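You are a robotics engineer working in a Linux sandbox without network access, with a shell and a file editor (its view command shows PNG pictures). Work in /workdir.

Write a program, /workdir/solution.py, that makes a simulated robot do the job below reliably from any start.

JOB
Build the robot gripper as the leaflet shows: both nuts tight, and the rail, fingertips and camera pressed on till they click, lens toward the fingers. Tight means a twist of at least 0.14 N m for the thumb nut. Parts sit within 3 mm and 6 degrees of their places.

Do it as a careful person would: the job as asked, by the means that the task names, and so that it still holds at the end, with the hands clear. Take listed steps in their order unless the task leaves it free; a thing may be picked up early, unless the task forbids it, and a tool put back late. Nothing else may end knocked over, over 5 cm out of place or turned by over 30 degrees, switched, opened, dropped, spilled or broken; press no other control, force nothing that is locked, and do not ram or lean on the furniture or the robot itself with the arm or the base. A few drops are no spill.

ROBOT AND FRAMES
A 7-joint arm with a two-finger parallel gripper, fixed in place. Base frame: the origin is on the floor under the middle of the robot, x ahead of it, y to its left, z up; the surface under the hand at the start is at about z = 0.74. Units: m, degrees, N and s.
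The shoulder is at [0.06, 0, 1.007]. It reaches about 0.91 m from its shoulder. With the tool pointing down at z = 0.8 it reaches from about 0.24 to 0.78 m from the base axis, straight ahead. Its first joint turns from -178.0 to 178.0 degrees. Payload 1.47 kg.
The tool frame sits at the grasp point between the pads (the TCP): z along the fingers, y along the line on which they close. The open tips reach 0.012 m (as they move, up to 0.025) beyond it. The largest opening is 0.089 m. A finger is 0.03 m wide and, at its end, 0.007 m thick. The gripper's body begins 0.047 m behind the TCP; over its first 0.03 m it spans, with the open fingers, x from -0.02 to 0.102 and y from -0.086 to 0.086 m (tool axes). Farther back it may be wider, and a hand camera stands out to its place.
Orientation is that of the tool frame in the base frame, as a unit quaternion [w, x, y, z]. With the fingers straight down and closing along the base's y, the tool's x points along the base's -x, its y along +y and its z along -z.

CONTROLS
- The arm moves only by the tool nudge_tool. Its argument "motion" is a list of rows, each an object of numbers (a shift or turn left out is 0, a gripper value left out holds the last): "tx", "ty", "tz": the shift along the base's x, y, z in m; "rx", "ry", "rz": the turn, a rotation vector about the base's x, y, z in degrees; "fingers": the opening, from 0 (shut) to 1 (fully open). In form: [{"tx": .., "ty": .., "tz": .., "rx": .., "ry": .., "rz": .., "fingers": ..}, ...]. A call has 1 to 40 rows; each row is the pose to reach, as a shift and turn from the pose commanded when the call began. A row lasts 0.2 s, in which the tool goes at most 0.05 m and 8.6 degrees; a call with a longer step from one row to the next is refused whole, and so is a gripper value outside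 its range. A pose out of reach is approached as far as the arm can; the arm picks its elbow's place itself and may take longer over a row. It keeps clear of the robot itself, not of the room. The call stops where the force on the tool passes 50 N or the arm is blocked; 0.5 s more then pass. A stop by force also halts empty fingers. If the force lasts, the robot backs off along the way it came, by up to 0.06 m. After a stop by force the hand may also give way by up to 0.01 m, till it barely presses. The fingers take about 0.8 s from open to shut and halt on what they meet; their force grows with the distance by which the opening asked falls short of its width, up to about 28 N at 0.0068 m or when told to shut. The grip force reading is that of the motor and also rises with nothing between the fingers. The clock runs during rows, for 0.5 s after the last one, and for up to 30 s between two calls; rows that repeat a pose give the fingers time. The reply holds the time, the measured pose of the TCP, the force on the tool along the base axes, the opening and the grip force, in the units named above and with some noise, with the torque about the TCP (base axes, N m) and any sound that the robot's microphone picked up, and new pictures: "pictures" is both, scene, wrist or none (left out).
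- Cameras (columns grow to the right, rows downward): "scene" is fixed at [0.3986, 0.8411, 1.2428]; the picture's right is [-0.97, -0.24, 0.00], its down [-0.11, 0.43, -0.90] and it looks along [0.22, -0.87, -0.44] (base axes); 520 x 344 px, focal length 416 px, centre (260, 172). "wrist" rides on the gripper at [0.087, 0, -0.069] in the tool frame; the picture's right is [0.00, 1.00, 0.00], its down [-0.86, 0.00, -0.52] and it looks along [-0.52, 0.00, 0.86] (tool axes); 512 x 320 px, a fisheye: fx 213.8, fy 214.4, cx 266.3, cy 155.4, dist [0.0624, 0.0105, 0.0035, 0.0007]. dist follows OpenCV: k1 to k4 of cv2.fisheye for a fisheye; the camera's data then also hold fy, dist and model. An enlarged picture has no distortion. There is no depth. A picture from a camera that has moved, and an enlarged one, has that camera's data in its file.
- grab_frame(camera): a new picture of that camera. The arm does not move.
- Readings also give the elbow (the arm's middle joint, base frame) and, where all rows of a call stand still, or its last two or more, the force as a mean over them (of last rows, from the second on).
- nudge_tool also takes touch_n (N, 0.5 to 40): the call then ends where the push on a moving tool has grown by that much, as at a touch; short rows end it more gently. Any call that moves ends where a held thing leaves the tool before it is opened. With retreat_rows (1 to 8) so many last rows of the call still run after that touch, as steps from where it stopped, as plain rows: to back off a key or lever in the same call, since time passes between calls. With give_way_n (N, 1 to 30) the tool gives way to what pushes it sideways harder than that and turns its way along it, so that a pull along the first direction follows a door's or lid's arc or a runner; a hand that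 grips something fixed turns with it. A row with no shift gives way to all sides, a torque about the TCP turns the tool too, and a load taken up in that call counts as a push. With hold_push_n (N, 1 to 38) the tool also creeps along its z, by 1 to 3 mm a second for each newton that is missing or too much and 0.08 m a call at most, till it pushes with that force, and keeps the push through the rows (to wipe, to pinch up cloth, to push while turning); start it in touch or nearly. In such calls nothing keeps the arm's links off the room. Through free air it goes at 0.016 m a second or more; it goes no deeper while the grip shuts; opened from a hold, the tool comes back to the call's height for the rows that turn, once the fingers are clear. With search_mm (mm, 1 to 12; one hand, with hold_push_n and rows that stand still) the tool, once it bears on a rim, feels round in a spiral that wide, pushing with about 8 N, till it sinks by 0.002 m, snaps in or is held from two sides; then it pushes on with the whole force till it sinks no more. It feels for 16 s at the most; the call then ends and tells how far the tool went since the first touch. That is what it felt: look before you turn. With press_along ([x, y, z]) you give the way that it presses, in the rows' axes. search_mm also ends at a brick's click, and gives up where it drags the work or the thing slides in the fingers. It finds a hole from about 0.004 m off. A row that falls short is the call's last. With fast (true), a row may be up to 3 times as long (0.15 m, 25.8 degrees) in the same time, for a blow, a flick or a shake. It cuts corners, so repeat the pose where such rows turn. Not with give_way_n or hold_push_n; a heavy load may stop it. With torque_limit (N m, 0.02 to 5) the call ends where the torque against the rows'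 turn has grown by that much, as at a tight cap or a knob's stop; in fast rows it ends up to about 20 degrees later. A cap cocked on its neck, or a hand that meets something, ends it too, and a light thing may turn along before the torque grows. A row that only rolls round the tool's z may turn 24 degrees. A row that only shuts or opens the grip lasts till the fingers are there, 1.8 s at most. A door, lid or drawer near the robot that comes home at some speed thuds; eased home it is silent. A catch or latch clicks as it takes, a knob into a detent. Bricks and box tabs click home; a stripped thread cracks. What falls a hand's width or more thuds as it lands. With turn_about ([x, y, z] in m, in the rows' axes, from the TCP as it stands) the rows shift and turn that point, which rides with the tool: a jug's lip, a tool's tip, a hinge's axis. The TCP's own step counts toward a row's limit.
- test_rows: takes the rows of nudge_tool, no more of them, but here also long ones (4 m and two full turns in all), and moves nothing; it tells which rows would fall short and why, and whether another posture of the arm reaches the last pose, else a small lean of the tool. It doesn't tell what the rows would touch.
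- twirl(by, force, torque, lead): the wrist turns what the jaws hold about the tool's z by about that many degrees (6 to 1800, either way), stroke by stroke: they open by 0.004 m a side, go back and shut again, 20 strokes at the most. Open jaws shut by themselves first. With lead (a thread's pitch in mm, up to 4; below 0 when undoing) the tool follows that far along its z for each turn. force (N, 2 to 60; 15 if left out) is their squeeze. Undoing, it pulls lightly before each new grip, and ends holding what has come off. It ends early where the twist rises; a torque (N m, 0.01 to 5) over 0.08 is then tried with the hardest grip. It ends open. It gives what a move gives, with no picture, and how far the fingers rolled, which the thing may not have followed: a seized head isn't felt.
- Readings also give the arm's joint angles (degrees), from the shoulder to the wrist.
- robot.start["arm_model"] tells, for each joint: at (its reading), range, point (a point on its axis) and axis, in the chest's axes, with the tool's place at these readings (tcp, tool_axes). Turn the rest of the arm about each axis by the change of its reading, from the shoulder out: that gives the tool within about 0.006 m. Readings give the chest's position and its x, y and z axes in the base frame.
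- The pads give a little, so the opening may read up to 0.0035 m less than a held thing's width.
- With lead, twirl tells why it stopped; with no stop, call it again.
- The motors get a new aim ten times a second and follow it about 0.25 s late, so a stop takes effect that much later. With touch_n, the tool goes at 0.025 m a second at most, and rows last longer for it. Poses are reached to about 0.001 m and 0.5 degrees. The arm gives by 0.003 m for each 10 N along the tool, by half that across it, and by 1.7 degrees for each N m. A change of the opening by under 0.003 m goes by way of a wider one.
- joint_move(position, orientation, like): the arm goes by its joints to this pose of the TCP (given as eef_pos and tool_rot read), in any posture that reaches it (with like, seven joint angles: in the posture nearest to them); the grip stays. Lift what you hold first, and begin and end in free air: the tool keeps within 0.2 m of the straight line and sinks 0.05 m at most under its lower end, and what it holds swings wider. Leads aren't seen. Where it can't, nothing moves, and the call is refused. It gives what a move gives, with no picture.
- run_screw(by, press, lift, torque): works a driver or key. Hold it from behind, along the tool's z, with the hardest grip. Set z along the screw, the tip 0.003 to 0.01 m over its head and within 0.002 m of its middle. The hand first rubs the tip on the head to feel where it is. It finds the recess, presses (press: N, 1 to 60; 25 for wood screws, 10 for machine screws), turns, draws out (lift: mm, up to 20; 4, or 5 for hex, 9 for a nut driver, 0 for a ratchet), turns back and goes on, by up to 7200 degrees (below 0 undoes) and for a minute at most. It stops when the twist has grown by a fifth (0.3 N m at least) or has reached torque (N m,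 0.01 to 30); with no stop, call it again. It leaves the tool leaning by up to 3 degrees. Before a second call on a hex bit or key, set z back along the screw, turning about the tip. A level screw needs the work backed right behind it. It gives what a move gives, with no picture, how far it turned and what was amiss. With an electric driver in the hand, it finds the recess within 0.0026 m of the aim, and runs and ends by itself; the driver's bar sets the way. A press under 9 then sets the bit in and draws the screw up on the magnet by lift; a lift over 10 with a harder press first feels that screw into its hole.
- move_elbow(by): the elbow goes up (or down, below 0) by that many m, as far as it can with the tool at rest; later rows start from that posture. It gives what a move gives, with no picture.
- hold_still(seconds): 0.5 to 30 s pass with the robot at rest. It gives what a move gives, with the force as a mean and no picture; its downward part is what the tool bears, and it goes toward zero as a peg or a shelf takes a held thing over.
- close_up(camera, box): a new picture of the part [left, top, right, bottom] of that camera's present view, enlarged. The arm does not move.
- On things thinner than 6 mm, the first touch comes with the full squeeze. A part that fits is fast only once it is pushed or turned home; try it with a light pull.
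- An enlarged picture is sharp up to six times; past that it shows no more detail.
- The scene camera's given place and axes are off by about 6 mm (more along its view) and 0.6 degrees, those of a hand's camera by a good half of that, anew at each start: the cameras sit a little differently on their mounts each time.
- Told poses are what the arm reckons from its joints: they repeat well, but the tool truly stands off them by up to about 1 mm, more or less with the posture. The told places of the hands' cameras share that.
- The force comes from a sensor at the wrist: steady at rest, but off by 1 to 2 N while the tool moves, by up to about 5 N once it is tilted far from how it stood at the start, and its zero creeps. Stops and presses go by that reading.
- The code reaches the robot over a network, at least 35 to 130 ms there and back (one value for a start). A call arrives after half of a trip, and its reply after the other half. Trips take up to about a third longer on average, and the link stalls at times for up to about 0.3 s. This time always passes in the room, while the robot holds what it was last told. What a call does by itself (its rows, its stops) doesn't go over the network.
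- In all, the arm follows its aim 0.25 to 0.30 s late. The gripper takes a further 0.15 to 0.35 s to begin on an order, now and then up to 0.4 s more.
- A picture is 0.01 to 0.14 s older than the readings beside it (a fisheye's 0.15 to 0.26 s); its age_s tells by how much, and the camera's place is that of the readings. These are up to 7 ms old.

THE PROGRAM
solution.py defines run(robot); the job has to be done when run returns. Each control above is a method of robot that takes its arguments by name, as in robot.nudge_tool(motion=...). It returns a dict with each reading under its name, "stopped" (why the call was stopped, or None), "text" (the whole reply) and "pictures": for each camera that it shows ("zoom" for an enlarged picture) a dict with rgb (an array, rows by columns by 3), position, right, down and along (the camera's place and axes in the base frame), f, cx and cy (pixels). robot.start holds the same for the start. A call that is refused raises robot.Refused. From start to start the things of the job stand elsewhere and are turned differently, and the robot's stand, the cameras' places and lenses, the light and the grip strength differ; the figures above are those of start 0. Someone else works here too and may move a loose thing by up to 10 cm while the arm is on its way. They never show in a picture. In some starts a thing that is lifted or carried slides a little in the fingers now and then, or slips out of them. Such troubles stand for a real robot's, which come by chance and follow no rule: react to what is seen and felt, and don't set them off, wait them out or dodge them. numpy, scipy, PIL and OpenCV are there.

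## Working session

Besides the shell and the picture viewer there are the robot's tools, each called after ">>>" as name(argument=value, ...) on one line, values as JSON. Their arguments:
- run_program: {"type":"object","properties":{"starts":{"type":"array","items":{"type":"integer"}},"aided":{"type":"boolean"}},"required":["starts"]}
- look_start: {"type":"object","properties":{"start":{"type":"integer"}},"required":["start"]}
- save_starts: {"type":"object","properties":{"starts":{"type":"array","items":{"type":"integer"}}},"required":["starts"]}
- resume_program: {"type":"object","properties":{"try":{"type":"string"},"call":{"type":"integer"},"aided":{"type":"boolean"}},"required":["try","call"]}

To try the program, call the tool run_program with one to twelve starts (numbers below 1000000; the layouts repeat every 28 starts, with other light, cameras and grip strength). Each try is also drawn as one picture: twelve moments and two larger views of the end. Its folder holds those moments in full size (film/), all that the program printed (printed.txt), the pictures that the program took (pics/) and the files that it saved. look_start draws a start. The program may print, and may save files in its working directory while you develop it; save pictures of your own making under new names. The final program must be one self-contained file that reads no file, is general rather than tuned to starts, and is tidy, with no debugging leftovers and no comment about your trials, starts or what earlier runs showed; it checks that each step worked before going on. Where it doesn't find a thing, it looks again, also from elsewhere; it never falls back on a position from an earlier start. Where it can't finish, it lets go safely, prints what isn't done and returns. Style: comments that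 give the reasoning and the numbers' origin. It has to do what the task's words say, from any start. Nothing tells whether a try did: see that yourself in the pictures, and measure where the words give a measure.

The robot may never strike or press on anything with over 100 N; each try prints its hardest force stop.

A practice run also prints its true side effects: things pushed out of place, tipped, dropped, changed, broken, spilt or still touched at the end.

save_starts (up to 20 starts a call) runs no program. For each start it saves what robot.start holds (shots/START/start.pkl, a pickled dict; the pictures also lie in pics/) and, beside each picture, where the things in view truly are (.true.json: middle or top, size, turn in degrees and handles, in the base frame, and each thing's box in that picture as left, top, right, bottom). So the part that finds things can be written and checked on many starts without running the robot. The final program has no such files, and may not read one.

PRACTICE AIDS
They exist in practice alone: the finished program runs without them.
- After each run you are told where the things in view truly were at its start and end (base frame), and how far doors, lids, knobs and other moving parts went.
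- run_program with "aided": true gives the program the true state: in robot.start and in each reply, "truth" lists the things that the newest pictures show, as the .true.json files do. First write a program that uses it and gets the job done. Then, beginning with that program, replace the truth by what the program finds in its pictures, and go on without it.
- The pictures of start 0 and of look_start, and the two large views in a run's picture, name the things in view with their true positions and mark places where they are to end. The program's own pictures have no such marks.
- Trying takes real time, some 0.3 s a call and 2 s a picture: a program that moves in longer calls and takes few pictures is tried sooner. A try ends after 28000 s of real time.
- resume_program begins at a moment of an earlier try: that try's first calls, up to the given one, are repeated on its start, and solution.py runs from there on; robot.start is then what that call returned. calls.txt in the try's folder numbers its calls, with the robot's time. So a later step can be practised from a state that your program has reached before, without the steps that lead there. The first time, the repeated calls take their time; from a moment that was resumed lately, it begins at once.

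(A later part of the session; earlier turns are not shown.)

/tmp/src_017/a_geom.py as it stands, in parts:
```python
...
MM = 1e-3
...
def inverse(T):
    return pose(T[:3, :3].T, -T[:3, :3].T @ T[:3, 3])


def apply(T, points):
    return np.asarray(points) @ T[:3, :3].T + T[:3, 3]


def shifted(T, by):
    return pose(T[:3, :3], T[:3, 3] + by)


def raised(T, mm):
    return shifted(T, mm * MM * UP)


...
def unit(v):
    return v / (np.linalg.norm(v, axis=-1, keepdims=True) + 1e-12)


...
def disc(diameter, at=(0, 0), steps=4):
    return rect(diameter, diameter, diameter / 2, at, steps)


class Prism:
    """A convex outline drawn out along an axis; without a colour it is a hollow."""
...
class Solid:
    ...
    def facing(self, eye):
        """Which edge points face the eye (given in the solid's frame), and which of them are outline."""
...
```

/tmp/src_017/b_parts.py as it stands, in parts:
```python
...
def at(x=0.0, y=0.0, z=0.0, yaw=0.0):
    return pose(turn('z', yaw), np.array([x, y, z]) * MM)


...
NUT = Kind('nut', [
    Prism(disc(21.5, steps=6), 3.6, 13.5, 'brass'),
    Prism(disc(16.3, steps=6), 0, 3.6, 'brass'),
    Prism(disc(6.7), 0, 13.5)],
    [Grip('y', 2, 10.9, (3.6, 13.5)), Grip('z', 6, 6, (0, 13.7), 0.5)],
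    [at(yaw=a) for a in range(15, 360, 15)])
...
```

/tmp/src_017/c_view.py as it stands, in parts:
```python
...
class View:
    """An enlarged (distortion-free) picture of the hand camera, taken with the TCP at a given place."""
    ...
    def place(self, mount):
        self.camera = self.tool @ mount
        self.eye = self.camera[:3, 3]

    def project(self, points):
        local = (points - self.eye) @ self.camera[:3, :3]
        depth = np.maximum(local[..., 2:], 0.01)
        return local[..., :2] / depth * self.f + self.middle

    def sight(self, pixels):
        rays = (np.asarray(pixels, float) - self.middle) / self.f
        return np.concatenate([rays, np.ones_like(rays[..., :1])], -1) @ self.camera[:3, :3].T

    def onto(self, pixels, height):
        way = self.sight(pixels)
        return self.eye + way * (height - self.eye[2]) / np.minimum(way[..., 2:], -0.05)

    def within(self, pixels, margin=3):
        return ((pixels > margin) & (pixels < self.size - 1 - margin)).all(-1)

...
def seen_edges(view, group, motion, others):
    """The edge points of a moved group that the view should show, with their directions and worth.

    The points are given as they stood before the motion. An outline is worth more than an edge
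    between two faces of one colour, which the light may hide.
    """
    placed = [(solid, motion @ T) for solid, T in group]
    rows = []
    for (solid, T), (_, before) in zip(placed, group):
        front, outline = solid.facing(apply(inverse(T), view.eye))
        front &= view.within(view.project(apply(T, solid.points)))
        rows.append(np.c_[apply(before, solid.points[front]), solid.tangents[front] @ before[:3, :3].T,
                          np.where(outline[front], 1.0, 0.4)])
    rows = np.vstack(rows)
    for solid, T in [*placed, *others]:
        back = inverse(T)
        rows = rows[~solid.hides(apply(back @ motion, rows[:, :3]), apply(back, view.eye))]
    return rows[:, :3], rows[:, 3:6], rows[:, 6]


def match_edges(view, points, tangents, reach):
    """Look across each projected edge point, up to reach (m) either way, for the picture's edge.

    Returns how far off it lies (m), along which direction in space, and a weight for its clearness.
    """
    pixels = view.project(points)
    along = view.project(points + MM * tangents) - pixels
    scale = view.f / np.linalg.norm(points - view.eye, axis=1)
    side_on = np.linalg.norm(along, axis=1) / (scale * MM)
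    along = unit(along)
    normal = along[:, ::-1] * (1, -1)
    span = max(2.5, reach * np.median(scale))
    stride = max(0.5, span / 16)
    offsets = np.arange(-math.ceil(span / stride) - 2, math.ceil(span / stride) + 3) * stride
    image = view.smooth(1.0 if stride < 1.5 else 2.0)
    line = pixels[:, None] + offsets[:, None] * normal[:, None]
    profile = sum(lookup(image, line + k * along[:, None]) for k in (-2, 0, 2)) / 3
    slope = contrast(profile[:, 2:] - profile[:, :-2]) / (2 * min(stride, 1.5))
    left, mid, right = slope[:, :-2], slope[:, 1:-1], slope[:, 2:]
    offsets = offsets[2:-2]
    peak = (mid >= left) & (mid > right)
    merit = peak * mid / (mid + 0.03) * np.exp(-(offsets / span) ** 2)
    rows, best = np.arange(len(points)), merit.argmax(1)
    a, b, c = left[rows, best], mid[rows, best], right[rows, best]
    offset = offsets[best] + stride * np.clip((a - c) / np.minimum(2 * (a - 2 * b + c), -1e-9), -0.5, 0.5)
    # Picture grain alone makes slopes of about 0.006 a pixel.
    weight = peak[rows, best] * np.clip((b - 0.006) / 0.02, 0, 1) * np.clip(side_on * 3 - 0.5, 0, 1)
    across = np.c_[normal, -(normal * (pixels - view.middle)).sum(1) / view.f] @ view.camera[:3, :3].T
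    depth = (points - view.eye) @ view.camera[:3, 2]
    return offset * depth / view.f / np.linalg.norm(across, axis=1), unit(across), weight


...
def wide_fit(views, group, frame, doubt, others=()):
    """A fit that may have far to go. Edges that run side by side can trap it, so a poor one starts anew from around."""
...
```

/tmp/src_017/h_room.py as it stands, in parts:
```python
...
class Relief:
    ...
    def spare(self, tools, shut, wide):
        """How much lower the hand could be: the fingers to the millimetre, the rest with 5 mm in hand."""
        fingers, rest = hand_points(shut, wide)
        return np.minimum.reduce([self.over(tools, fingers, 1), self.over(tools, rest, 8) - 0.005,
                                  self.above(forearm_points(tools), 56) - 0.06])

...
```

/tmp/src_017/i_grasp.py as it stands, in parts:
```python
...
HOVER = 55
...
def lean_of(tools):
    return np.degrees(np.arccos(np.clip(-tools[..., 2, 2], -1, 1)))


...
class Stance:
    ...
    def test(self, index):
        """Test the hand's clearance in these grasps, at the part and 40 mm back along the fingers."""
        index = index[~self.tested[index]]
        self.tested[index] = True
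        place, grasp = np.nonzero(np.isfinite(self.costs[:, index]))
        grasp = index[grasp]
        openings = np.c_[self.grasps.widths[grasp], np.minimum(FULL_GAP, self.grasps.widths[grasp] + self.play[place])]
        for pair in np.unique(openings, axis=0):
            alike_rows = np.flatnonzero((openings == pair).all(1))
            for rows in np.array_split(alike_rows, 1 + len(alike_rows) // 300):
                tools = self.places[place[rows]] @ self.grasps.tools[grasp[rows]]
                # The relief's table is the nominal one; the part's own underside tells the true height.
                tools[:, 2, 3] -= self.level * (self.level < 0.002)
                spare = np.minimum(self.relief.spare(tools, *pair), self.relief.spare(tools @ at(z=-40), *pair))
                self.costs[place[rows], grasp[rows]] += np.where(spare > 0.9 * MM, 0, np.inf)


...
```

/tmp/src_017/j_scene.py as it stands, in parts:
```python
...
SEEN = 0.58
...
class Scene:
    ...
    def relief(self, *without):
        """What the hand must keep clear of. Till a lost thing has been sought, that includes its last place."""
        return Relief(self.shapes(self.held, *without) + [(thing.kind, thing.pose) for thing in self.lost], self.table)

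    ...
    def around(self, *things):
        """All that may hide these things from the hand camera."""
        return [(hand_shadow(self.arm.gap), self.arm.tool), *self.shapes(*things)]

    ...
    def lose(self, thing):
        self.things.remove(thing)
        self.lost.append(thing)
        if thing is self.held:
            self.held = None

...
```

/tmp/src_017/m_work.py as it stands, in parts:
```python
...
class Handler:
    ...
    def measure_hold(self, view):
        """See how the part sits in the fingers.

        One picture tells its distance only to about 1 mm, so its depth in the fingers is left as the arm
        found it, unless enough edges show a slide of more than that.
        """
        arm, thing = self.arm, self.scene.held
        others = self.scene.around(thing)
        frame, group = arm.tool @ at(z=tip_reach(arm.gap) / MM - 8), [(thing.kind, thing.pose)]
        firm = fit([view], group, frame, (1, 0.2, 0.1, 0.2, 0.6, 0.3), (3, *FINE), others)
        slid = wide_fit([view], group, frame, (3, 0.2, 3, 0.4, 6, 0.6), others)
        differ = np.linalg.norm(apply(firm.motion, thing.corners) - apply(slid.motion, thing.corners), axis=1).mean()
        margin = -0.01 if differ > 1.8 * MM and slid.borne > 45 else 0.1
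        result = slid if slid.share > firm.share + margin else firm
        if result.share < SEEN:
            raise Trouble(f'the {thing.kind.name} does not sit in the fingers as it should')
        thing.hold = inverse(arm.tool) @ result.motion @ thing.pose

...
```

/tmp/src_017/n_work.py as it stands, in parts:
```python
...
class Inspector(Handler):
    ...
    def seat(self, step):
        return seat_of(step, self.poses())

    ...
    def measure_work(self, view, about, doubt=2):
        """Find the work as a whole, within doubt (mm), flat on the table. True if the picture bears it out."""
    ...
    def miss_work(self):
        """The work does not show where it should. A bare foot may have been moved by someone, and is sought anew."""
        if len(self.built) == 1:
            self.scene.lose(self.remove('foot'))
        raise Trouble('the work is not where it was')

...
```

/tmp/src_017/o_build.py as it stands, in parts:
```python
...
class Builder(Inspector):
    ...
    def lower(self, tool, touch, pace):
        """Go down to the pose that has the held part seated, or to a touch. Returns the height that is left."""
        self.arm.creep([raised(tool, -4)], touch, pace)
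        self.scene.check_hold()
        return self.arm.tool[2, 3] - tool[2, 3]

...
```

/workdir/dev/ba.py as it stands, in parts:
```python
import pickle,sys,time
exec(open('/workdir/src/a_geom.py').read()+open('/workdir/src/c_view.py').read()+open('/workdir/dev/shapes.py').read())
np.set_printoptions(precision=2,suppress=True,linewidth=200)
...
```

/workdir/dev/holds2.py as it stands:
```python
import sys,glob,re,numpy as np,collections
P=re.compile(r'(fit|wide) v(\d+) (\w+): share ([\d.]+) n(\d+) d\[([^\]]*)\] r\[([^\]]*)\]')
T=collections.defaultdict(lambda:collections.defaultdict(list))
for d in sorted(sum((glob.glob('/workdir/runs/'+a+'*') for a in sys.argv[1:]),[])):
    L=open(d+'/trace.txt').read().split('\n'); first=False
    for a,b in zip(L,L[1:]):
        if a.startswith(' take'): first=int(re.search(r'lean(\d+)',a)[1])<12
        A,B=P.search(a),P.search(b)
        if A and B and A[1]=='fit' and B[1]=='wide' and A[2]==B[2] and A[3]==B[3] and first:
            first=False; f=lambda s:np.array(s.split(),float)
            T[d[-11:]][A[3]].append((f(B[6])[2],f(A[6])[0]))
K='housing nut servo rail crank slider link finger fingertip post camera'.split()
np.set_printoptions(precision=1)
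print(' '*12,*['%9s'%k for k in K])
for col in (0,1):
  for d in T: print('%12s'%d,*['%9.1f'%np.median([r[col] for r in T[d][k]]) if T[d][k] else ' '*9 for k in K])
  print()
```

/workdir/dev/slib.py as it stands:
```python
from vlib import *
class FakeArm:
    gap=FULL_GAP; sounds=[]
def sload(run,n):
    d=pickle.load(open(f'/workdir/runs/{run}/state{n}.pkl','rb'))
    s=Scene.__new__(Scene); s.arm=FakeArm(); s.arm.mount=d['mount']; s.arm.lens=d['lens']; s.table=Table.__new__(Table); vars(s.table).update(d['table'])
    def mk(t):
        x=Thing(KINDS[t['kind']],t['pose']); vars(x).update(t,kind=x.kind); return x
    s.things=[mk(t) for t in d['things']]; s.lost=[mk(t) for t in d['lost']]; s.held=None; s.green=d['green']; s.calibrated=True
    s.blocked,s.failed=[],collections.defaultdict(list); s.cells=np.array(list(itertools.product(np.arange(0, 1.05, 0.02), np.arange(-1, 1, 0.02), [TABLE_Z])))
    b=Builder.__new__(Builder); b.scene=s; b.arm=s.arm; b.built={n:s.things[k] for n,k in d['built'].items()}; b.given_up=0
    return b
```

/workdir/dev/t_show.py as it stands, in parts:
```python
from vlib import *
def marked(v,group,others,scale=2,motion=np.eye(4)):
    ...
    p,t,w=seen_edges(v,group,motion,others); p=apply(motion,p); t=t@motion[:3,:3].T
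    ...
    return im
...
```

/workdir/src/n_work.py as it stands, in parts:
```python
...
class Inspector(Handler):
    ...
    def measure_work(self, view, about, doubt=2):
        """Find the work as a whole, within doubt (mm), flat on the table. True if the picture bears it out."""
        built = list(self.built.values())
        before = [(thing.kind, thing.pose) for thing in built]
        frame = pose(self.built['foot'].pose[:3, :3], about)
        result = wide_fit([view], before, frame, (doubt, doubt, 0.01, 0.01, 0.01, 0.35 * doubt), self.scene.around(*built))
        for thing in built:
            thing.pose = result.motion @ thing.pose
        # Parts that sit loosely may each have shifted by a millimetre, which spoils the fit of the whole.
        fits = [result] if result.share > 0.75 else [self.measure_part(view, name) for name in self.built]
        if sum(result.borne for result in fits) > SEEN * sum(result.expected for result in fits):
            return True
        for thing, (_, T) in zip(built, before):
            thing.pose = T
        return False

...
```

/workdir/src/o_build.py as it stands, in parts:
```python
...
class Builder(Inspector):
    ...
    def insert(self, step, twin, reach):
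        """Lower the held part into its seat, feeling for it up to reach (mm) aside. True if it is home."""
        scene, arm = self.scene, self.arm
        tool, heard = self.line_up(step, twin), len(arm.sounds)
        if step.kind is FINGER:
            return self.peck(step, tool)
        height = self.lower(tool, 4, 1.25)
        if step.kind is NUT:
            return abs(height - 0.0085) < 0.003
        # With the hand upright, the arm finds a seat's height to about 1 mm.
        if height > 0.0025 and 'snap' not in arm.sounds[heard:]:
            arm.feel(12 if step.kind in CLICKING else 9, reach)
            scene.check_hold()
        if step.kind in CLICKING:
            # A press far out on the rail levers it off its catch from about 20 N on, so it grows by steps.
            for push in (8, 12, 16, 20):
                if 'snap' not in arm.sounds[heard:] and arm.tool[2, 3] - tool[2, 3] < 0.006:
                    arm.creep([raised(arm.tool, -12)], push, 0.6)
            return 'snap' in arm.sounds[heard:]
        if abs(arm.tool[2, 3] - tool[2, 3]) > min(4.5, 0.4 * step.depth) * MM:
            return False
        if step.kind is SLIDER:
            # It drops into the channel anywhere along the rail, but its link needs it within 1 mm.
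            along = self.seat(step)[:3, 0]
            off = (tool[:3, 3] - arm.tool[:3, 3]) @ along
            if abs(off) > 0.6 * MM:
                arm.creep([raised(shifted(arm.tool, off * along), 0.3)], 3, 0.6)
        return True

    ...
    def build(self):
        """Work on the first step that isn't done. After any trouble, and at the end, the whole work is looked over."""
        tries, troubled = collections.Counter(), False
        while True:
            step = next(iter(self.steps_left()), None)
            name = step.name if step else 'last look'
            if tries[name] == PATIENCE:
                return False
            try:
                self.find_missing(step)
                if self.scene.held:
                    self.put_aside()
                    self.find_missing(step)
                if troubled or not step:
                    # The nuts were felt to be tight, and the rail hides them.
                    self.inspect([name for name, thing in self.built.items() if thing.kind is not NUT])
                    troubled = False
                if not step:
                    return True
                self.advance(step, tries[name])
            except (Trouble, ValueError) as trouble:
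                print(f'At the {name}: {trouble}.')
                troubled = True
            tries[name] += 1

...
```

```bash
cd /workdir && python - <<'EOF'
def sub(p,a,b):
    s=open(p).read(); assert s.count(a)==1,(p,a,s.count(a)); open(p,'w').write(s.replace(a,b))
sub('src/c_view.py',"""        front, outline = solid.facing(apply(inverse(T), view.eye))
        front &= view.within(view.project(apply(T, solid.points)))
""","""        eye = apply(inverse(T), view.eye)
        front, outline = solid.facing(eye)
        front &= view.within(view.project(apply(T, solid.points)))
        # An edge that points at the camera has no length to be seen.
        front &= np.abs((unit(eye - solid.points) * solid.tangents).sum(1)) < 0.95
""")
sub('src/c_view.py',"""    along = view.project(points + MM * tangents) - pixels
    scale = view.f / np.linalg.norm(points - view.eye, axis=1)
    side_on = np.linalg.norm(along, axis=1) / (scale * MM)
    along = unit(along)
    normal = along[:, ::-1] * (1, -1)
    span = max(2.5, reach * np.median(scale))
""","""    along = unit(view.project(points + MM * tangents) - pixels)
    normal = along[:, ::-1] * (1, -1)
    span = max(2.5, reach * view.f / np.median(np.linalg.norm(points - view.eye, axis=1)))
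""")
sub('src/c_view.py',""" * np.clip(side_on * 3 - 0.5, 0, 1)
""","\n")
sub('src/c_view.py',"""    def project(self, points):""","""    def level(self, point, height):
        \"\"\"A point found at a wrong height shows that the camera's distance is off. Mend that; returns the shift.\"\"\"
        shift = self.onto(self.project(point), height) - point
        self.place(inverse(self.tool) @ shifted(self.camera, shift))
        return shift

    def project(self, points):""")
sub('src/n_work.py',"""        result = wide_fit([view], before, frame, (doubt, doubt, 0.01, 0.01, 0.01, 0.35 * doubt), self.scene.around(*built))
        for thing in built:
            thing.pose = result.motion @ thing.pose
""","""        result = wide_fit([view], before, frame, (doubt, doubt, 0.5, 0.01, 0.01, 0.35 * doubt), self.scene.around(*built))
        # The work's height is known better than the camera's, which may be off by 1.5 mm.
        motion = shifted(result.motion, view.level(apply(result.motion, about), about[2]))
        for thing in built:
            thing.pose = motion @ thing.pose
""")
sub('src/n_work.py',"""        if self.scene.held:
            self.measure_hold(view)
        if not self.measure_work(view, seat[:3, 3]):
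            self.miss_work()
""","""        found = self.measure_work(view, seat[:3, 3])
        if self.scene.held:
            self.measure_hold(view)
        if not found:
            self.miss_work()
""")
sub('src/m_work.py',"""        One picture tells its distance only to about 1 mm, so its depth in the fingers is left as the arm
        found it, unless enough edges show a slide of more than that.
""","""        One picture tells its distance only to 1 or 2 mm, so its depth in the fingers is left as the arm found it,
        unless the edges show a slide. An upright hand takes a part truly to 0.5 mm, so there only a slide counts
        that shows across the line of sight.
""")
sub('src/m_work.py',"""        result = slid if slid.share > firm.share + margin else firm
        if result.share < SEEN:
""","""        across = np.cross(apply(slid.motion, thing.corners) - thing.corners, unit(thing.corners - view.eye))
        shown = lean_of(arm.tool) > 15 or np.linalg.norm(across, axis=1).mean() > MM
        result = slid if shown and slid.share > firm.share + margin else firm
        if max(firm.share, slid.share) < SEEN:
""")
sub('src/o_build.py',"""        height = self.lower(tool, 4, 1.25)
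        if step.kind is NUT:
            return abs(height - 0.0085) < 0.003
        # With the hand upright, the arm finds a seat's height to about 1 mm.
        if height > 0.0025 and 'snap' not in arm.sounds[heard:]:
""","""        # A nut goes 2 mm over the stud's end and meets the thread 5.7 mm above its seat.
        tool, depth = (raised(tool, 5.7), 3.5) if step.kind is NUT else (tool, step.depth)
        # With the hand upright, the arm finds a seat's height to about 1 mm.
        if self.lower(tool, 4, 1.25) > min(2.5, 0.4 * depth) * MM and 'snap' not in arm.sounds[heard:]:
""")
sub('src/o_build.py',"min(4.5, 0.4 * step.depth) * MM","min(4.5, 0.4 * depth) * MM")
sub('src/o_build.py',"""            if result.share < SEEN:
                scene.lose(nut)""","""            if result.share < SEEN or arm.gap < nut.width:
                scene.lose(nut)""")
sub('src/i_grasp.py',"at the part and 40 mm back along the fingers","at the part and where it hovers before it")
sub('src/i_grasp.py',"""self.relief.spare(tools @ at(z=-40), *pair))""","""self.relief.spare(tools @ at(z=-HOVER - 3), *pair))""")
sub('src/b_parts.py',"Prism(disc(21.5, steps=6), 3.6, 13.5, 'brass')","Prism(disc(21.3, steps=6), 3.6, 13.5, 'brass')")
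EOF
cat src/g_find.py; cat dev/t_det2.py; sed -n 1,202p src/a_geom.py | grep -n "^def \|^class \|    def "
```

```text
# ---------------------------------------------------------------------------
# Finding things: colour gives the spot, the silhouette the turn, the edges the pose
# ---------------------------------------------------------------------------

# Each colour against the table's beside it, in log units: red, blue, and the range of brightness.
TINTS = {'red': (1.05, 0.03, -1.5, 0.3), 'orange': (0.69, -0.68, -1.3, 0.4), 'blue': (-0.25, 0.52, -1.8, 0.3),
         'yellow': (0.30, -1.27, -1.1, 0.4), 'brass': (0.33, -0.74, -1.2, 0.5), 'green': (-0.43, -0.38, -1.4, 0.3),
         'wood': (0.35, -0.31, -0.9, 0.5), 'black': (0.12, 0.10, -3.0, -0.5), 'slate': (0.10, 0.12, -0.8, 0.35),
         'grey': (0.10, 0.12, -0.9, 0.45), 'steel': (0.11, 0.09, -0.8, 0.8), 'white': (0.13, 0.06, -1.0, 1.0),
         'paper': (0.17, 0.01, -0.7, 1.0)}


def green_of(views):
    """The table's hue under this light: the commonest among the greener half of the pictures."""
    hues = np.vstack([hue(view.smooth(2.0)[::8, ::8]).reshape(-1, 2) for view in views])
    return commonest(hues[hues.sum(1) <= np.median(hues.sum(1))])


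class Scan:
    """A view at half size, with each pixel's colour taken against that of the table around it."""

    def __init__(self, view, green, gap):
        self.view, self.hand = view, (hand_shadow(gap), view.tool)
        log = cv2.resize(view.smooth(1.0), None, fx=0.5, fy=0.5, interpolation=cv2.INTER_AREA)
        image = np.dstack([hue(log), log.mean(-1)])
        self.size = np.array(image.shape[1::-1])
        self.ground = view.onto(np.indices(self.size).T * 2 + 0.5, TABLE_Z)
        back = inverse(view.tool)
        self.open = ~self.hand[0].hides(apply(back, self.ground.reshape(-1, 3)), apply(back, view.eye))
        self.open = self.open.reshape(image.shape[:2])
        bare = np.linalg.norm(image[..., :2] - green, axis=-1) < 0.08
        for _ in range(2):
            weight = cv2.erode((bare & self.open).astype(np.float32), np.ones((5, 5))) + 1e-6
            sums = np.dstack([image * weight[..., None], weight])
            sums = cv2.blur(cv2.blur(sums, (61, 61)), (61, 61)) + 0.01 * sums.mean((0, 1))
            self.tint = image - sums[..., :3] / sums[..., 3:]
            bare = (np.linalg.norm(self.tint[..., :2], axis=-1) < 0.06) & (np.abs(self.tint[..., 2]) < 0.7)
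        self.bare = bare & self.open

    def coloured(self, colour):
        """Where the colour shows. Shade takes up to 40 % off a hue's strength."""
        *own, dark, bright = TINTS[colour]
        own, hues = np.array(own), self.tint[..., :2]
        strength = np.clip(hues @ own / (own @ own), 0.6 if own @ own > 0.1 else 1, 1.1)
        near = np.linalg.norm(hues - strength[..., None] * own, axis=-1) < 0.075 + 0.08 * np.linalg.norm(own)
        return near & (self.tint[..., 2] > dark) & (self.tint[..., 2] < bright) & self.open & ~self.bare

    def silhouette(self, solid, T, corner=(0, 0), size=None, hollows=False):
        """A mask of the solid, or of those of its hollows that go right through it."""
        mask = np.zeros((self.size if size is None else size)[::-1], np.uint8)
        for prism in solid.prisms:
            if (prism.colour is None and prism.low == 0 and prism.high < 0.01) if hollows else prism.colour:
                pixels = (self.view.project(apply(T, prism.corners())) - 0.5) / 2 - corner
                cv2.fillConvexPoly(mask, cv2.convexHull((pixels * 8).astype(np.int32)), 1, shift=3)
        return mask

    def fill(self, kind, T):
        """Pixel counts: of the kind's colour, of bare table and in all, within the silhouette and just round it."""
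        mask = self.silhouette(kind, T)
        inside = cv2.erode(mask, np.ones((3, 3))) > self.silhouette(kind, T, hollows=True)
        ring = cv2.dilate(mask, np.ones((11, 11))) > cv2.dilate(mask, np.ones((5, 5)))
        fields = np.array([self.coloured(kind.colour), self.bare, self.open])
        return np.array([fields[:, inside].sum(1), fields[:, ring].sum(1)])

    def shows(self, kind, T):
        """The share of a thing that is in the picture and clear of the hand."""
        pixels = (self.view.project(apply(T, kind.points)) / 2).astype(int)
        x, y = pixels[self.view.within(pixels * 2)].T
        return self.open[y, x].sum() / len(pixels)

    def guesses(self, kind, rests, known, floor):
        """Rough poses for the kind at each patch of its colour that no known thing explains.

        floor tells the height at which a thing would lie at a given point, or None off the table.
        """
        mask = self.coloured(kind.colour)
        for other, T in known:
            if np.linalg.norm(np.subtract(TINTS[other.colour][:2], TINTS[kind.colour][:2])) < 0.6 or other is LEAFLET:
                mask &= cv2.dilate(self.silhouette(other, T), np.ones((3, 3))) == 0
        mask = cv2.morphologyEx(mask.astype(np.uint8), cv2.MORPH_OPEN, np.ones((3, 3)))
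        field = mask.astype(np.float32) - self.bare
        _, _, boxes, middles = cv2.connectedComponentsWithStats(mask)
        for (left, top, width, height, area), middle in zip(boxes[1:], middles[1:]):
            level = floor(self.view.onto(middle * 2 + 0.5, TABLE_Z + 0.01))
            if level is not None:
                patch = (np.array([left, top]), np.array([width, height]), area, middle)
                found = [g for rest in rests for g in self.turned(kind, shifted(rest, level * UP), patch, field)]
                found.sort(key=lambda g: -g[0])
                yield [T for score, T in found[:6 + 2 * len(rests)] if score > max(0.4, found[0][0] - 0.2)]

    def turned(self, kind, rest, patch, field):
        """For each turn of a resting kind, the place where its silhouette covers the patch best."""
        corner, extent, area, middle = patch
        height = apply(rest, kind.centre)[2]
        seed = self.view.onto(middle * 2 + 0.5, height)
        half = int(0.65 * self.view.f * kind.radius / ((seed - self.view.eye) @ self.view.camera[:3, 2])) + 4
        if half > 200:
            return
        middle, size = middle.round().astype(int), np.array([2 * half + 1] * 2)
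        slack = np.maximum(extent // 2, half // 2)
        around = cv2.warpAffine(field, np.c_[np.eye(2), half + slack - middle], size + 2 * slack, flags=cv2.INTER_NEAREST)
        upright = sum(np.allclose(rest[2, :3], (rest @ twin)[2, :3], atol=0.01) for twin in kind.twins)
        for yaw in np.arange(0, 360 / upright, 7.5 if kind.radius > 0.06 else 15):
            T = pose(turn('z', yaw)) @ rest
            T = shifted(T, seed - apply(T, kind.centre))
            inside = self.silhouette(kind, T, middle - half, size)
            if not 0.3 * inside.sum() < area < 8 * inside.sum():
                continue
            ring = cv2.dilate(inside, np.ones((7, 7))) - inside
            match = cv2.matchTemplate(around, inside - np.float32(0.4) * ring, cv2.TM_CCORR)
            _, best, _, where = cv2.minMaxLoc(match)
            there = self.view.onto((middle + where - slack) * 2 + 0.5, height)
            yield best / (inside.sum() + 0.4 * ring.sum()), shifted(T, there - seed)


def settled(views, kind, T, others, shift=8, reaches=(6, 4, 3, 2, 1.2, 1)):
    """Fit a thing that lies on a level surface of known height."""
    result = fit(views, [(kind, T)], pose(at=apply(T, kind.centre)), (shift, shift, 0.02, 0.02, 0.02, 1.5 * shift),
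                 reaches, others)
    return result.motion @ T, result


def merit(scans, kind, T, known):
    """How well the scans bear out a thing in this pose, from 0 to 1.

    Its edges must be there, its colour must fill it and not go on beyond it, and one scan must show most of it.
    """
    (own, bare, whole), (beyond, _, ring) = sum(scan.fill(kind, T) for scan in scans)
    fits = [settled([scan.view], kind, T, [scan.hand, *known], 2, (2, 1.2, 1))[1] for scan in scans]
    borne = sum(result.borne for result in fits)
    if whole < 20 or borne < 12:
        return 0.0
    share = borne / sum(result.expected for result in fits)
    colour = min(1, (own - 2 * bare) / (0.8 * whole)) - max(0, 1.5 * beyond / ring - 0.15)
    return math.sqrt(share * max(0, colour)) * min(1, max(scan.shows(kind, T) for scan in scans) / 0.8)


def sightings(scans, kind, rests, known, floor):
    """The places where the scans show a thing of this kind, as (merit, pose), the best first."""
    found = []
    for scan in scans:
        for guesses in scan.guesses(kind, rests, known, floor):
            fits = [settled([scan.view], kind, T, [scan.hand]) for T in guesses]
            for T, result in sorted(fits, key=lambda f: -f[1].share * f[1].borne ** 0.25)[:4]:
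                if result.share > 0.3 and not any(alike(kind, T, other) for _, other in found):
                    showing = [s for s in scans if s.shows(kind, T) > 0.2]
                    T, _ = settled([s.view for s in showing], kind, T, known, 3, (3, 2, 2))
                    found.append((merit(showing or [scan], kind, T, known), T))
    found.sort(key=lambda f: -f[0])
    return [f for k, f in enumerate(found) if all(apart(kind, f[1], T) > 0.6 * kind.radius for _, T in found[:k])]


def alike(kind, A, B):
    return apart(kind, A, B) < 0.003 and min(angle_between(A @ twin, B) for twin in kind.twins) < 8


def apart(kind, A, B):
    return np.linalg.norm(apply(A, kind.centre) - apply(B, kind.centre))


def table_points(scans):
    """Points of the table that the scans show bare."""
    patches = [cv2.erode(scan.bare.astype(np.uint8), np.ones((7, 7)))[::3, ::3] > 0 for scan in scans]
    return np.vstack([scan.ground[::3, ::3][patch] for scan, patch in zip(scans, patches)])[:, :2]


def leaflet_places(scans):
    """The leaflet's pose, from the longest straight border of paper and table that is no table edge.

    Where not all of its lower edge was seen, there is a pose for each end that it may have.
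    """
    border = []
    for scan in scans:
        paper = cv2.morphologyEx(scan.coloured('paper').astype(np.uint8), cv2.MORPH_OPEN, np.ones((2, 2)))
        table = cv2.morphologyEx(scan.bare.astype(np.uint8), cv2.MORPH_OPEN, np.ones((5, 5)))
        border.append(scan.ground[(paper > 0) & (cv2.dilate(table, np.ones((5, 5))) > 0)][:, :2])
    border = np.unique((np.vstack(border) / 0.003).round(), axis=0) * 0.003
    hull = ConvexHull(table_points(scans)).equations
    inner = border[(border @ hull[:, :2].T + hull[:, 2]).max(1) < -0.02]
    if len(inner) < 60:
        return []
    ways = np.array([turn('z', a)[:2, 0] for a in np.arange(-100, 100, 0.5)])
    bins = np.arange(0.5, 1.2, 0.003)
    votes = np.array([np.convolve(np.histogram(inner @ way, bins)[0], (1, 1, 1), 'same') for way in ways])
    k, n = np.unravel_index(votes.argmax(), votes.shape)
    back, along = ways[k], ways[k][::-1] * (1, -1)
    edge = border[np.abs(border @ back - bins[n] - 0.0015) < 0.005]
    marks = np.sort(edge @ along)
    held = np.searchsorted(marks, marks + 0.425) - np.arange(len(marks))
    first, last = marks[held.argmax()], marks[held.argmax() + held.max() - 1]
    if last - first < 0.15:
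        return []
    return [pose(turn('z', heading(along)), (*(back * np.median(edge @ back) + along * middle), TABLE_Z))
            for middle in (first + 0.21, last - 0.21)]
from t_bad import *
import t_fit
G=t_fit.__dict__
for s in map(int,sys.argv[1:]):
    sc,_=scene_of(s); L,V=views_of(s); tr=[true_pose(t) for t in truth(s) if t['name'] in NAMES]
    g=green_of(V); scans=[Scan(v,g,FULL_GAP) for v in V]
    rec=[]; orig=G['sightings']
    def spy(scans,kind,*a):
        f=orig(scans,kind,*a); rec.extend((kind,m,T) for m,T in f); return f
    G['sightings']=spy
    sc.things=[Thing(LEAFLET,T) for T in leaflet_places(scans)]; t0=time.time(); sc.detect(scans,False); G['sightings']=orig
    good,bad=[],[]
    for k,m,T in rec:
        c=[X for kk,X in tr if kk is k]
        ok=any(apart(k,T,X)<.006 for X in c) or (len(c)<KIT[k] and any(t.pose is T for t in sc.things))
        (good if ok else bad).append((round(m,2),k.name))
    print(s,len(V),'%.0fs'%(time.time()-t0),'missing',[k.name for k in sc.missing()],'low',sorted(good)[:3],'false',sorted(bad)[::-1][:3],flush=True)
    ims=globals().setdefault('ims',[])
    for k,m,T in rec:
        c=[X for kk,X in tr if kk is k]
        if m>.5 and not any(t.pose is T for t in sc.things):
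            j=int(np.argmin([np.abs(v.project(apply(T,k.centre))-256).max() for v in V])); im=img(L[j]['pic']); draw(im,V[j],[(k,T)],r=6)
            u=np.clip(V[j].project(apply(T,k.centre)),80,432).astype(int); im=cv2.resize(im[u[1]-80:u[1]+80,u[0]-80:u[0]+80],None,fx=2,fy=2)
            cv2.putText(im,'%d %s %.2f in%.3f'%(s,k.name,m,sc.table.inside(T[:3,3])),(5,25),0,.6,(0,255,255),2); ims.append(im)
if ims: sheet(ims,5)
20:def pose(rot=None, at=(0, 0, 0)):
28:def turn(axis, angle):
35:def inverse(T):
39:def apply(T, points):
43:def shifted(T, by):
47:def raised(T, mm):
51:def rotvec(rot):
55:def twisted(T, step, about):
61:def angle_between(A, B):
66:def heading(vector):
70:def unit(v):
78:def rect(width, depth, radius=0.0, at=(0, 0), steps=4):
90:def disc(diameter, at=(0, 0), steps=4):
94:class Prism:
98:    def __init__(self, outline, low, high, colour=None, axis='z'):
106:    def contains(self, points):
112:    def corners(self):
116:    def edges(self):
125:class Solid:
128:    def __init__(self, prisms, spacing=1.5, voxel=0.5):
137:    def material(self, points):
144:    def sample_edges(self, spacing):
162:    def facing(self, eye):
171:    def voxels(self):
187:    def occupies(self, points):
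192:    def hides(self, points, eye):
```

```bash
cd /workdir/dev && (python t_det2.py 0 1 2 3 4 5 6 > /tmp/d1.txt 2>&1 & python t_det2.py 7 8 9 10 11 12 13 > /tmp/d2.txt 2>&1; wait; cat /tmp/d1.txt /tmp/d2.txt); cd ..; cat dev/stats.py | head -30; python dev/stats.py 017 | cut -c1-200
```

```text
0 8 5s missing [] low [(0.78, 'nut'), (0.78, 'rail'), (0.8, 'servo')] false [(0.63, 'camera'), (0.63, 'camera'), (0.54, 'slider')]
1 7 5s missing [] low [(0.77, 'servo'), (0.86, 'rail'), (0.88, 'nut')] false [(0.72, 'camera'), (0.61, 'camera'), (0.51, 'slider')]
2 7 4s missing [] low [(0.89, 'servo'), (0.91, 'finger'), (0.91, 'nut')] false [(0.67, 'camera'), (0.61, 'camera'), (0.58, 'slider')]
3 10 6s missing [] low [(0.79, 'rail'), (0.82, 'nut'), (0.83, 'link')] false [(0.8, 'camera'), (0.72, 'camera'), (0.34, 'slider')]
4 13 9s missing [] low [(0.75, 'rail'), (0.83, 'servo'), (0.92, 'link')] false [(0.65, 'camera'), (0.63, 'camera'), (0.53, 'slider')]
5 12 8s missing [] low [(0.88, 'foot'), (0.88, 'nut'), (0.89, 'servo')] false [(0.68, 'camera'), (0.65, 'camera'), (0.48, 'slider')]
6 6 4s missing [] low [(np.float64(0.78), 'foot'), (0.84, 'link'), (0.85, 'rail')] false [(0.62, 'camera'), (0.62, 'camera'), (0.51, 'slider')]
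7 7 5s missing [] low [(0.83, 'nut'), (0.87, 'foot'), (np.float64(0.89), 'fingertip')] false [(0.7, 'camera'), (0.65, 'camera'), (0.52, 'slider')]
8 7 5s missing [] low [(0.87, 'servo'), (0.88, 'nut'), (0.88, 'nut')] false [(0.81, 'camera'), (0.75, 'camera'), (0.45, 'camera')]
9 13 7s missing [] low [(0.8, 'nut'), (0.81, 'rail'), (0.85, 'link')] false [(0.61, 'camera'), (0.59, 'camera'), (0.49, 'slider')]
10 7 4s missing [] low [(0.85, 'nut'), (0.88, 'foot'), (0.88, 'servo')] false [(0.75, 'camera'), (0.65, 'slider'), (0.58, 'camera')]
11 9 7s missing [] low [(0.82, 'nut'), (0.85, 'crank'), (0.87, 'servo')] false [(0.62, 'camera'), (0.61, 'camera'), (0.47, 'slider')]
12 8 4s missing [] low [(0.8, 'rail'), (0.91, 'foot'), (0.92, 'servo')] false [(0.72, 'camera'), (0.59, 'camera'), (0.37, 'slider')]
13 7 4s missing [] low [(0.87, 'fingertip'), (0.9, 'nut'), (0.9, 'rail')] false [(0.73, 'camera'), (0.58, 'slider')]
import sys,glob,re
for d in sorted(glob.glob('/workdir/runs/'+sys.argv[1]+'*')):
    step='';out=[]
    for l in open(d+'/trace.txt'):
        if l.startswith(' put_in'): step=l.split('put_in ')[1].strip().replace('first ','1').replace('second ','2'); out.append(' | '+step+':')
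        elif l.startswith('=='): step=''
        elif step and l.startswith('  #') and ('touch_n' in l or 'search_mm' in l or 'hold_push' in l):
            went=re.search(r'went\[([^\]]*)\]',l).group(1).split()
            h=re.search(r"'heard': '([^']*)'",l)
            t=re.search(r'touch_n=([\d.]+)',l)
            out.append(' %s%.0f%s'%('t%s/'%t.group(1) if t else 'S/',-float(went[2]),'('+h.group(1)+')' if h else ''))
        elif "'heard'" in l and ('pop' in l or 'snap' in l): out.append(' [%s]'%re.search(r"'heard': '([^']*)'",l).group(1))
    print(d[-12:],re.sub(r' \| \w+:(?= \|)','',''.join(out))[:1300])
/017_start29  | housing: t4/21 | 1nut: t4/9 t3/1 t3/0 | 2nut: t4/9 t3/-0 t3/-0 | servo: t4/5 S/30 | rail: t4/15(snap) | crank: t4/17 | 1slider: t4/11 | 2slider: t4/11 | 1link: t4/16 | 2link: t4/16 | 1
/017_start32  | housing: t4/22 | 1nut: t4/8 t3/-1 | 1nut: t4/10 t20/-14 t3/11 t2/4 | 1nut: t4/11 t20/-15 t3/11 t2/5 | 1nut: t3/11 t2/5 | 1nut: t3/11 t2/5 | 1nut: t3/11 t2/5 | 1nut: t3/11 t2/4 | 1nut: 
/017_start33  | housing: t4/21 | 1nut: t4/11 t20/-15 t3/11 t2/5 | 1nut: t4/10 t3/-0 t3/0 | 2nut: t4/10 t3/-0 t3/-1 | servo: t4/35 | rail: t4/5 S/10(snap) | crank: t4/8 S/11(pop) t5/28 t5/16 t5/28 t5/1
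/017_start35  | housing: t4/22 | 1nut: t4/9 t3/1 t3/1 t3/1 t3/1 | 2nut: t4/9 t3/2 t3/-1 t3/-0 | servo: t4/35 | rail: t4/15(snap) | crank: t4/18 | 1slider: t4/10 | 2slider: t4/11 | 1link: t4/7 S/11 | 2
/017_start39  | housing: t4/22 | 1nut: t4/10 t3/0 t3/1 | 2nut: t4/9 t3/-2 t3/-1 | servo: t4/6 S/28 | rail: t4/14 t8/1(snap) | crank: t4/6 S/12(pop) t5/28 t5/16 t5/27 t5/16(snap) | 1slider: t4/11 t3/-0
/017_start48  | housing: t4/8 S/14 | 1nut: t4/9 t3/-0 t3/1 | 2nut: t4/8 t3/-0 t3/0 | servo: t4/35 | rail: t4/5 S/11(snap) | crank: t4/18 | 1slider: t4/11 | 2slider: t4/11 | 1link: t4/16 | 2link: t4/15
/017_start51  | housing: t4/21 | 1nut: t4/10 t3/-1 t3/0 | 2nut: t4/10 t3/-2 t3/2 | servo: t4/35 | rail: t4/5 S/10(snap) | crank: t4/19 | 1slider: t4/11 | 2slider: t4/11 | 1link: t4/16 | 2link: t4/15 |
/017_start52  | housing: t3/10 t2/4 | housing: t4/21 | 1nut: t3/11 t2/5 | 1nut: t3/11 t2/5 | 1nut: t3/12 t2/5 | 1nut: t3/10 t2/6 | 1nut: t3/11 t2/6 | 1nut: t3/11 t2/6 | 1nut: t3/12 t2/6 | 1nut: t3/10 
```

View /workdir/runs/017_start39/film.png

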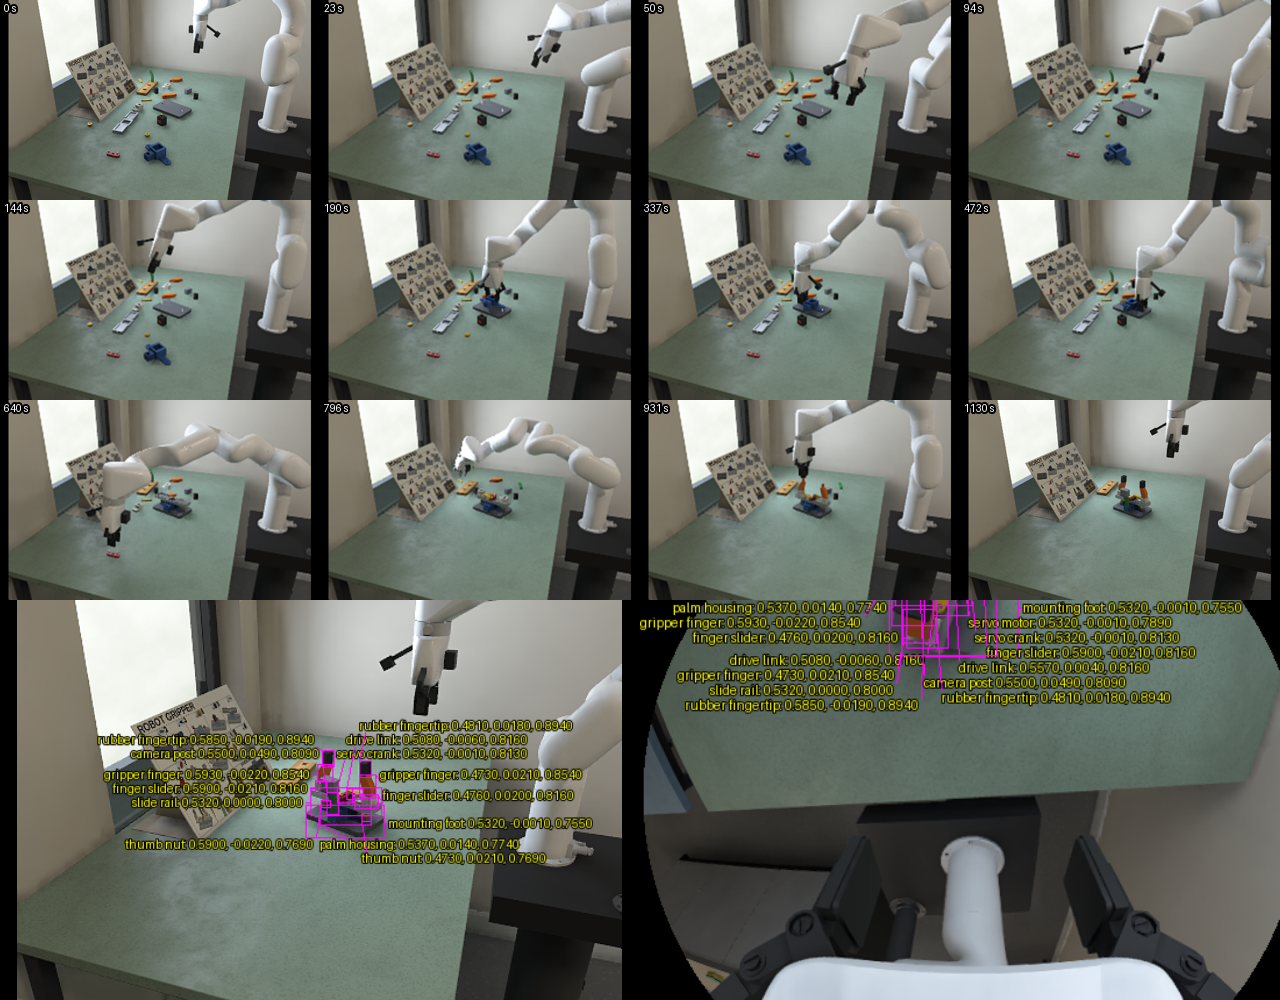

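```bash
cd /workdir && python dev/stats.py 017 | grep -v "start32\|start52" | sed -E 's/\| housing.*\| crank/| crank/' | cut -c1-700; grep -n -B8 -A3 "pop" runs/017_start33/trace.txt | cut -c1-190 | head -40
```

```text
/017_start29  | crank: t4/17 | 1slider: t4/11 | 2slider: t4/11 | 1link: t4/16 | 2link: t4/16 | 1finger: t3/22 | 2finger: t3/22 | 1fingertip: t4/17 S/5(snap) | 2fingertip: t4/18 S/5(snap) | post: t4/23 | camera: t4/18(snap)
/017_start33  | crank: t4/8 S/11(pop) t5/28 t5/16 t5/28 t5/16 t8/28 t8/14(snap) | 1slider: t4/10 | 2slider: t4/11 | 1link: t4/16 | 2link: t4/15 | 1finger: t3/4 t3/3 t3/20 | 2finger: t3/23 | 1fingertip: t4/17 S/6(snap) | 2fingertip: t4/18 S/5(snap) | post: t4/6 S/17 | camera: t4/17(snap)
/017_start35  | crank: t4/18 | 1slider: t4/10 | 2slider: t4/11 | 1link: t4/7 S/11 | 2link: t4/15 | 1finger: t3/6 t3/21 | 2finger: t3/24 | 1fingertip: t4/16 S/5(snap) | 2fingertip: t4/18 S/6(snap) | post: t4/6 S/18 | camera: t4/20(snap)
/017_start39  | crank: t4/6 S/12(pop) t5/28 t5/16 t5/27 t5/16(snap) | 1slider: t4/11 t3/-0 | 2slider: t4/11 | 1link: t4/16 | 2link: t4/16 | 1finger: t3/4 t3/21 | 2finger: t3/22 | 1fingertip: t4/17 S/6(snap) | 2fingertip: t4/18 S/6(snap) | post: t4/6 S/17 | camera: t4/17(snap)
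/017_start48  | crank: t4/18 | 1slider: t4/11 | 2slider: t4/11 | 1link: t4/16 | 2link: t4/15 | 1finger: t3/21 | 2finger: t3/23 | 1fingertip: t4/6 S/18(snap) | 2fingertip: t4/5 S/18(snap) | post: t4/6 S/18 | camera: t4/17(snap)
/017_start51  | crank: t4/19 | 1slider: t4/11 | 2slider: t4/11 | 1link: t4/16 | 2link: t4/15 | 1finger: t3/22 | 2finger: t3/22 | 1fingertip: t4/6 S/18(snap, pop) t5/14(snap) | 2fingertip: t4/4 S/18(snap) | post: t4/6 S/18 | camera: t4/18(snap)
191-     j [25.8, 59.4, 24.8, 63.9, -24.4, 61.4, -49.0] [-0.06, 0.05, -0.01]
192-  #114 t510 14r d[-184.7 -356.7   85. ]  -> went[-184.7 -356.9   84.5] z851.3 F[-0.1  0.4 -0.3] gap17.5
193-  fit v35 crank: share 0.97 n132 d[-0.5  0.  -0.1] r[-0.  -0.4  0.1]
194-  wide v35 crank: share 0.95 n129 d[ 0.2  0.1 -0.9] r[-0.2  0.3  0.1]
195-  wide v35 build: share 0.90 n304 d[-0.2  0.2 -0. ] r[ 0. -0.  0.]
196-  fit v35 servo: share 1.00 n33 d[0.3 0.  0. ] r[ 0.1  0.1 -0.2]
197-  #116 t511 1r d[ 0.5  0.3 -3.9]  -> went[ 1.4  0.5 -2.9] z848.4 F[0.3 0.1 0. ] gap17.5
198-  #117 t513 19r d[ -0.2  -0.  -23.2] touch_n=4 -> went[-0.1  0.  -7.9] z840.5 F[0.2 0.2 0. ] gap17.5 STOP row 8: touch
199:  #118 t521 3r d[0. 0. 0.] hold_push_n=9 search_mm=3 -> went[ -1.4  -1.4 -11.3] z829.2 F[0.7 1.6 0.9] gap17.5 STOP row 3: it sank and bears again, or is held from two sides {'the tool we
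200-  #119 t522 1r d[0. 0. 0.] f0.30  -> went[0. 0. 0.] z829.2 F[ 0.8  0.6 -0.1] gap26.7
201-  #120 t523 3r d[-0.1 -0.9 35. ]  -> went[-0.3 -0.8 35. ] z864.2 F[0.1 0.1 0.1] gap26.7
202- inspect crank
```

```bash
cd /workdir
sed -n 120,202p src/a_geom.py; cat dev/exp3.py; ls runs/017_start39 | head -20
```

```text
            yield np.array([(*p, self.low), (*p, self.high), (*before, 0), (*n, 0)]) @ self.frame, before @ n > 0.9
            for h, way in ((self.low, -1), (self.high, 1)):
                yield np.array([(*p, h), (*(p + side), h), (0, 0, way), (*n, 0)]) @ self.frame, False


class Solid:
    """A shape with what vision and planning need: edge points, surface points and a voxel grid."""

    def __init__(self, prisms, spacing=1.5, voxel=0.5):
        self.prisms, self.voxel = prisms, voxel * MM
        self.corners = np.vstack([p.corners() for p in prisms if p.colour])
        self.low, self.high = self.corners.min(0), self.corners.max(0)
        self.centre = (self.low + self.high) / 2
        self.radius = np.linalg.norm(self.high - self.low) / 2
        self.sample_edges(spacing * MM)
        self.grid = None

    def material(self, points):
        """For each point the number of the prism that fills it, or -1."""
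        which = np.full(len(points), -1)
        for k, prism in enumerate(self.prisms):
            which[prism.contains(points)] = k if prism.colour else -1
        return which

    def sample_edges(self, spacing):
        rows = []
        for prism in self.prisms:
            for (a, b, n1, n2), rounded in prism.edges():
                count = max(1, round(np.linalg.norm(b - a) / spacing))
                rows += [(*(a + (b - a) * (k + 0.5) / count), *unit(b - a), *n1, *n2, rounded)
                         for k in range(count)]
        rows = np.array(rows)
        # Two faces part the space round an edge into four wedges. It is a true
        # edge of the solid where one or three of them are filled.
        point, n1, n2 = rows[:, :3], rows[:, 6:9], rows[:, 9:12]
        outward, across = unit(n1 + n2), unit(n1 - n2)
        probes = (-outward, -across, across, outward)
        filled = np.stack([self.material(point + 0.05 * MM * way) >= 0 for way in probes], 1)
        keep = filled.sum(1) % 2 == 1
        self.points, self.tangents = point[keep], rows[keep, 3:6]
        self.n1, self.n2, self.rounded, self.filled = n1[keep], n2[keep], rows[keep, 12] > 0, filled[keep]

    def facing(self, eye):
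        """Which edge points face the eye (given in the solid's frame), and which of them are outline."""
        sight = eye - self.points
        wedge = 2 * ((sight * self.n1).sum(1) > 0) + ((sight * self.n2).sum(1) > 0)
        rows = np.arange(len(wedge))
        front = ~self.filled[rows, wedge]
        outline = front & ~self.filled[rows, 3 - wedge]
        return np.where(self.rounded, outline, front), outline

    def voxels(self):
        if self.grid is None:
            axes = [np.arange(a + self.voxel / 2, b, self.voxel) for a, b in zip(self.low, self.high)]
            grid = np.zeros([len(a) for a in axes], bool)
            for prism in self.prisms:
                order = prism.frame.argmax(1)
                u, v, w = (axes[k] for k in order)
                # Half a voxel is shaved off, so that a line of sight along a face stays free.
                shave = self.voxel * (0.5 if prism.colour else -0.5)
                plane = np.stack(np.meshgrid(u, v, indexing='ij'), -1)
                inside = (plane @ prism.normals.T < prism.offsets - shave).all(-1)
                block = inside[..., None] & (w > prism.low + shave) & (w < prism.high - shave)
                grid[block.transpose(np.argsort(order))] = bool(prism.colour)
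            self.grid = np.pad(grid, 1)
        return self.grid

    def occupies(self, points):
        grid = self.voxels()
        index = np.clip(((points - self.low) / self.voxel + 1).astype(int), 0, np.array(grid.shape) - 1)
        return grid[index[..., 0], index[..., 1], index[..., 2]]

    def hides(self, points, eye):
        """Which of the points (in the solid's frame) it hides from the eye."""
        way = unit(eye - points) + 1e-9
        a, b = (self.low - points) / way, (self.high - points) / way
        near = np.maximum(np.minimum(a, b).max(1), self.voxel)
        far = np.minimum(np.maximum(a, b).min(1), np.linalg.norm(eye - points, axis=1))
        hidden = far > near
        if hidden.any():
            along = near[hidden, None] + (far - near)[hidden, None] * np.linspace(0, 1, 28) ** 1.5
            hidden[hidden] = self.occupies(points[hidden, None] + along[..., None] * way[hidden, None]).any(1)
        return hidden


def run(robot):
    b = Builder(robot); b.begin()
    for step in STEPS[:UNTIL]:
        if step.name not in b.built and step.kind is not NUT: b.do(step)
calls.txt
film
film.png
pics
printed.txt
solution.py
state103.pkl
state116.pkl
state129.pkl
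state150.pkl
state163.pkl
state174.pkl
state185.pkl
state197.pkl
state200.pkl
state203.pkl
state213.pkl
state225.pkl
state239.pkl
state249.pkl
```

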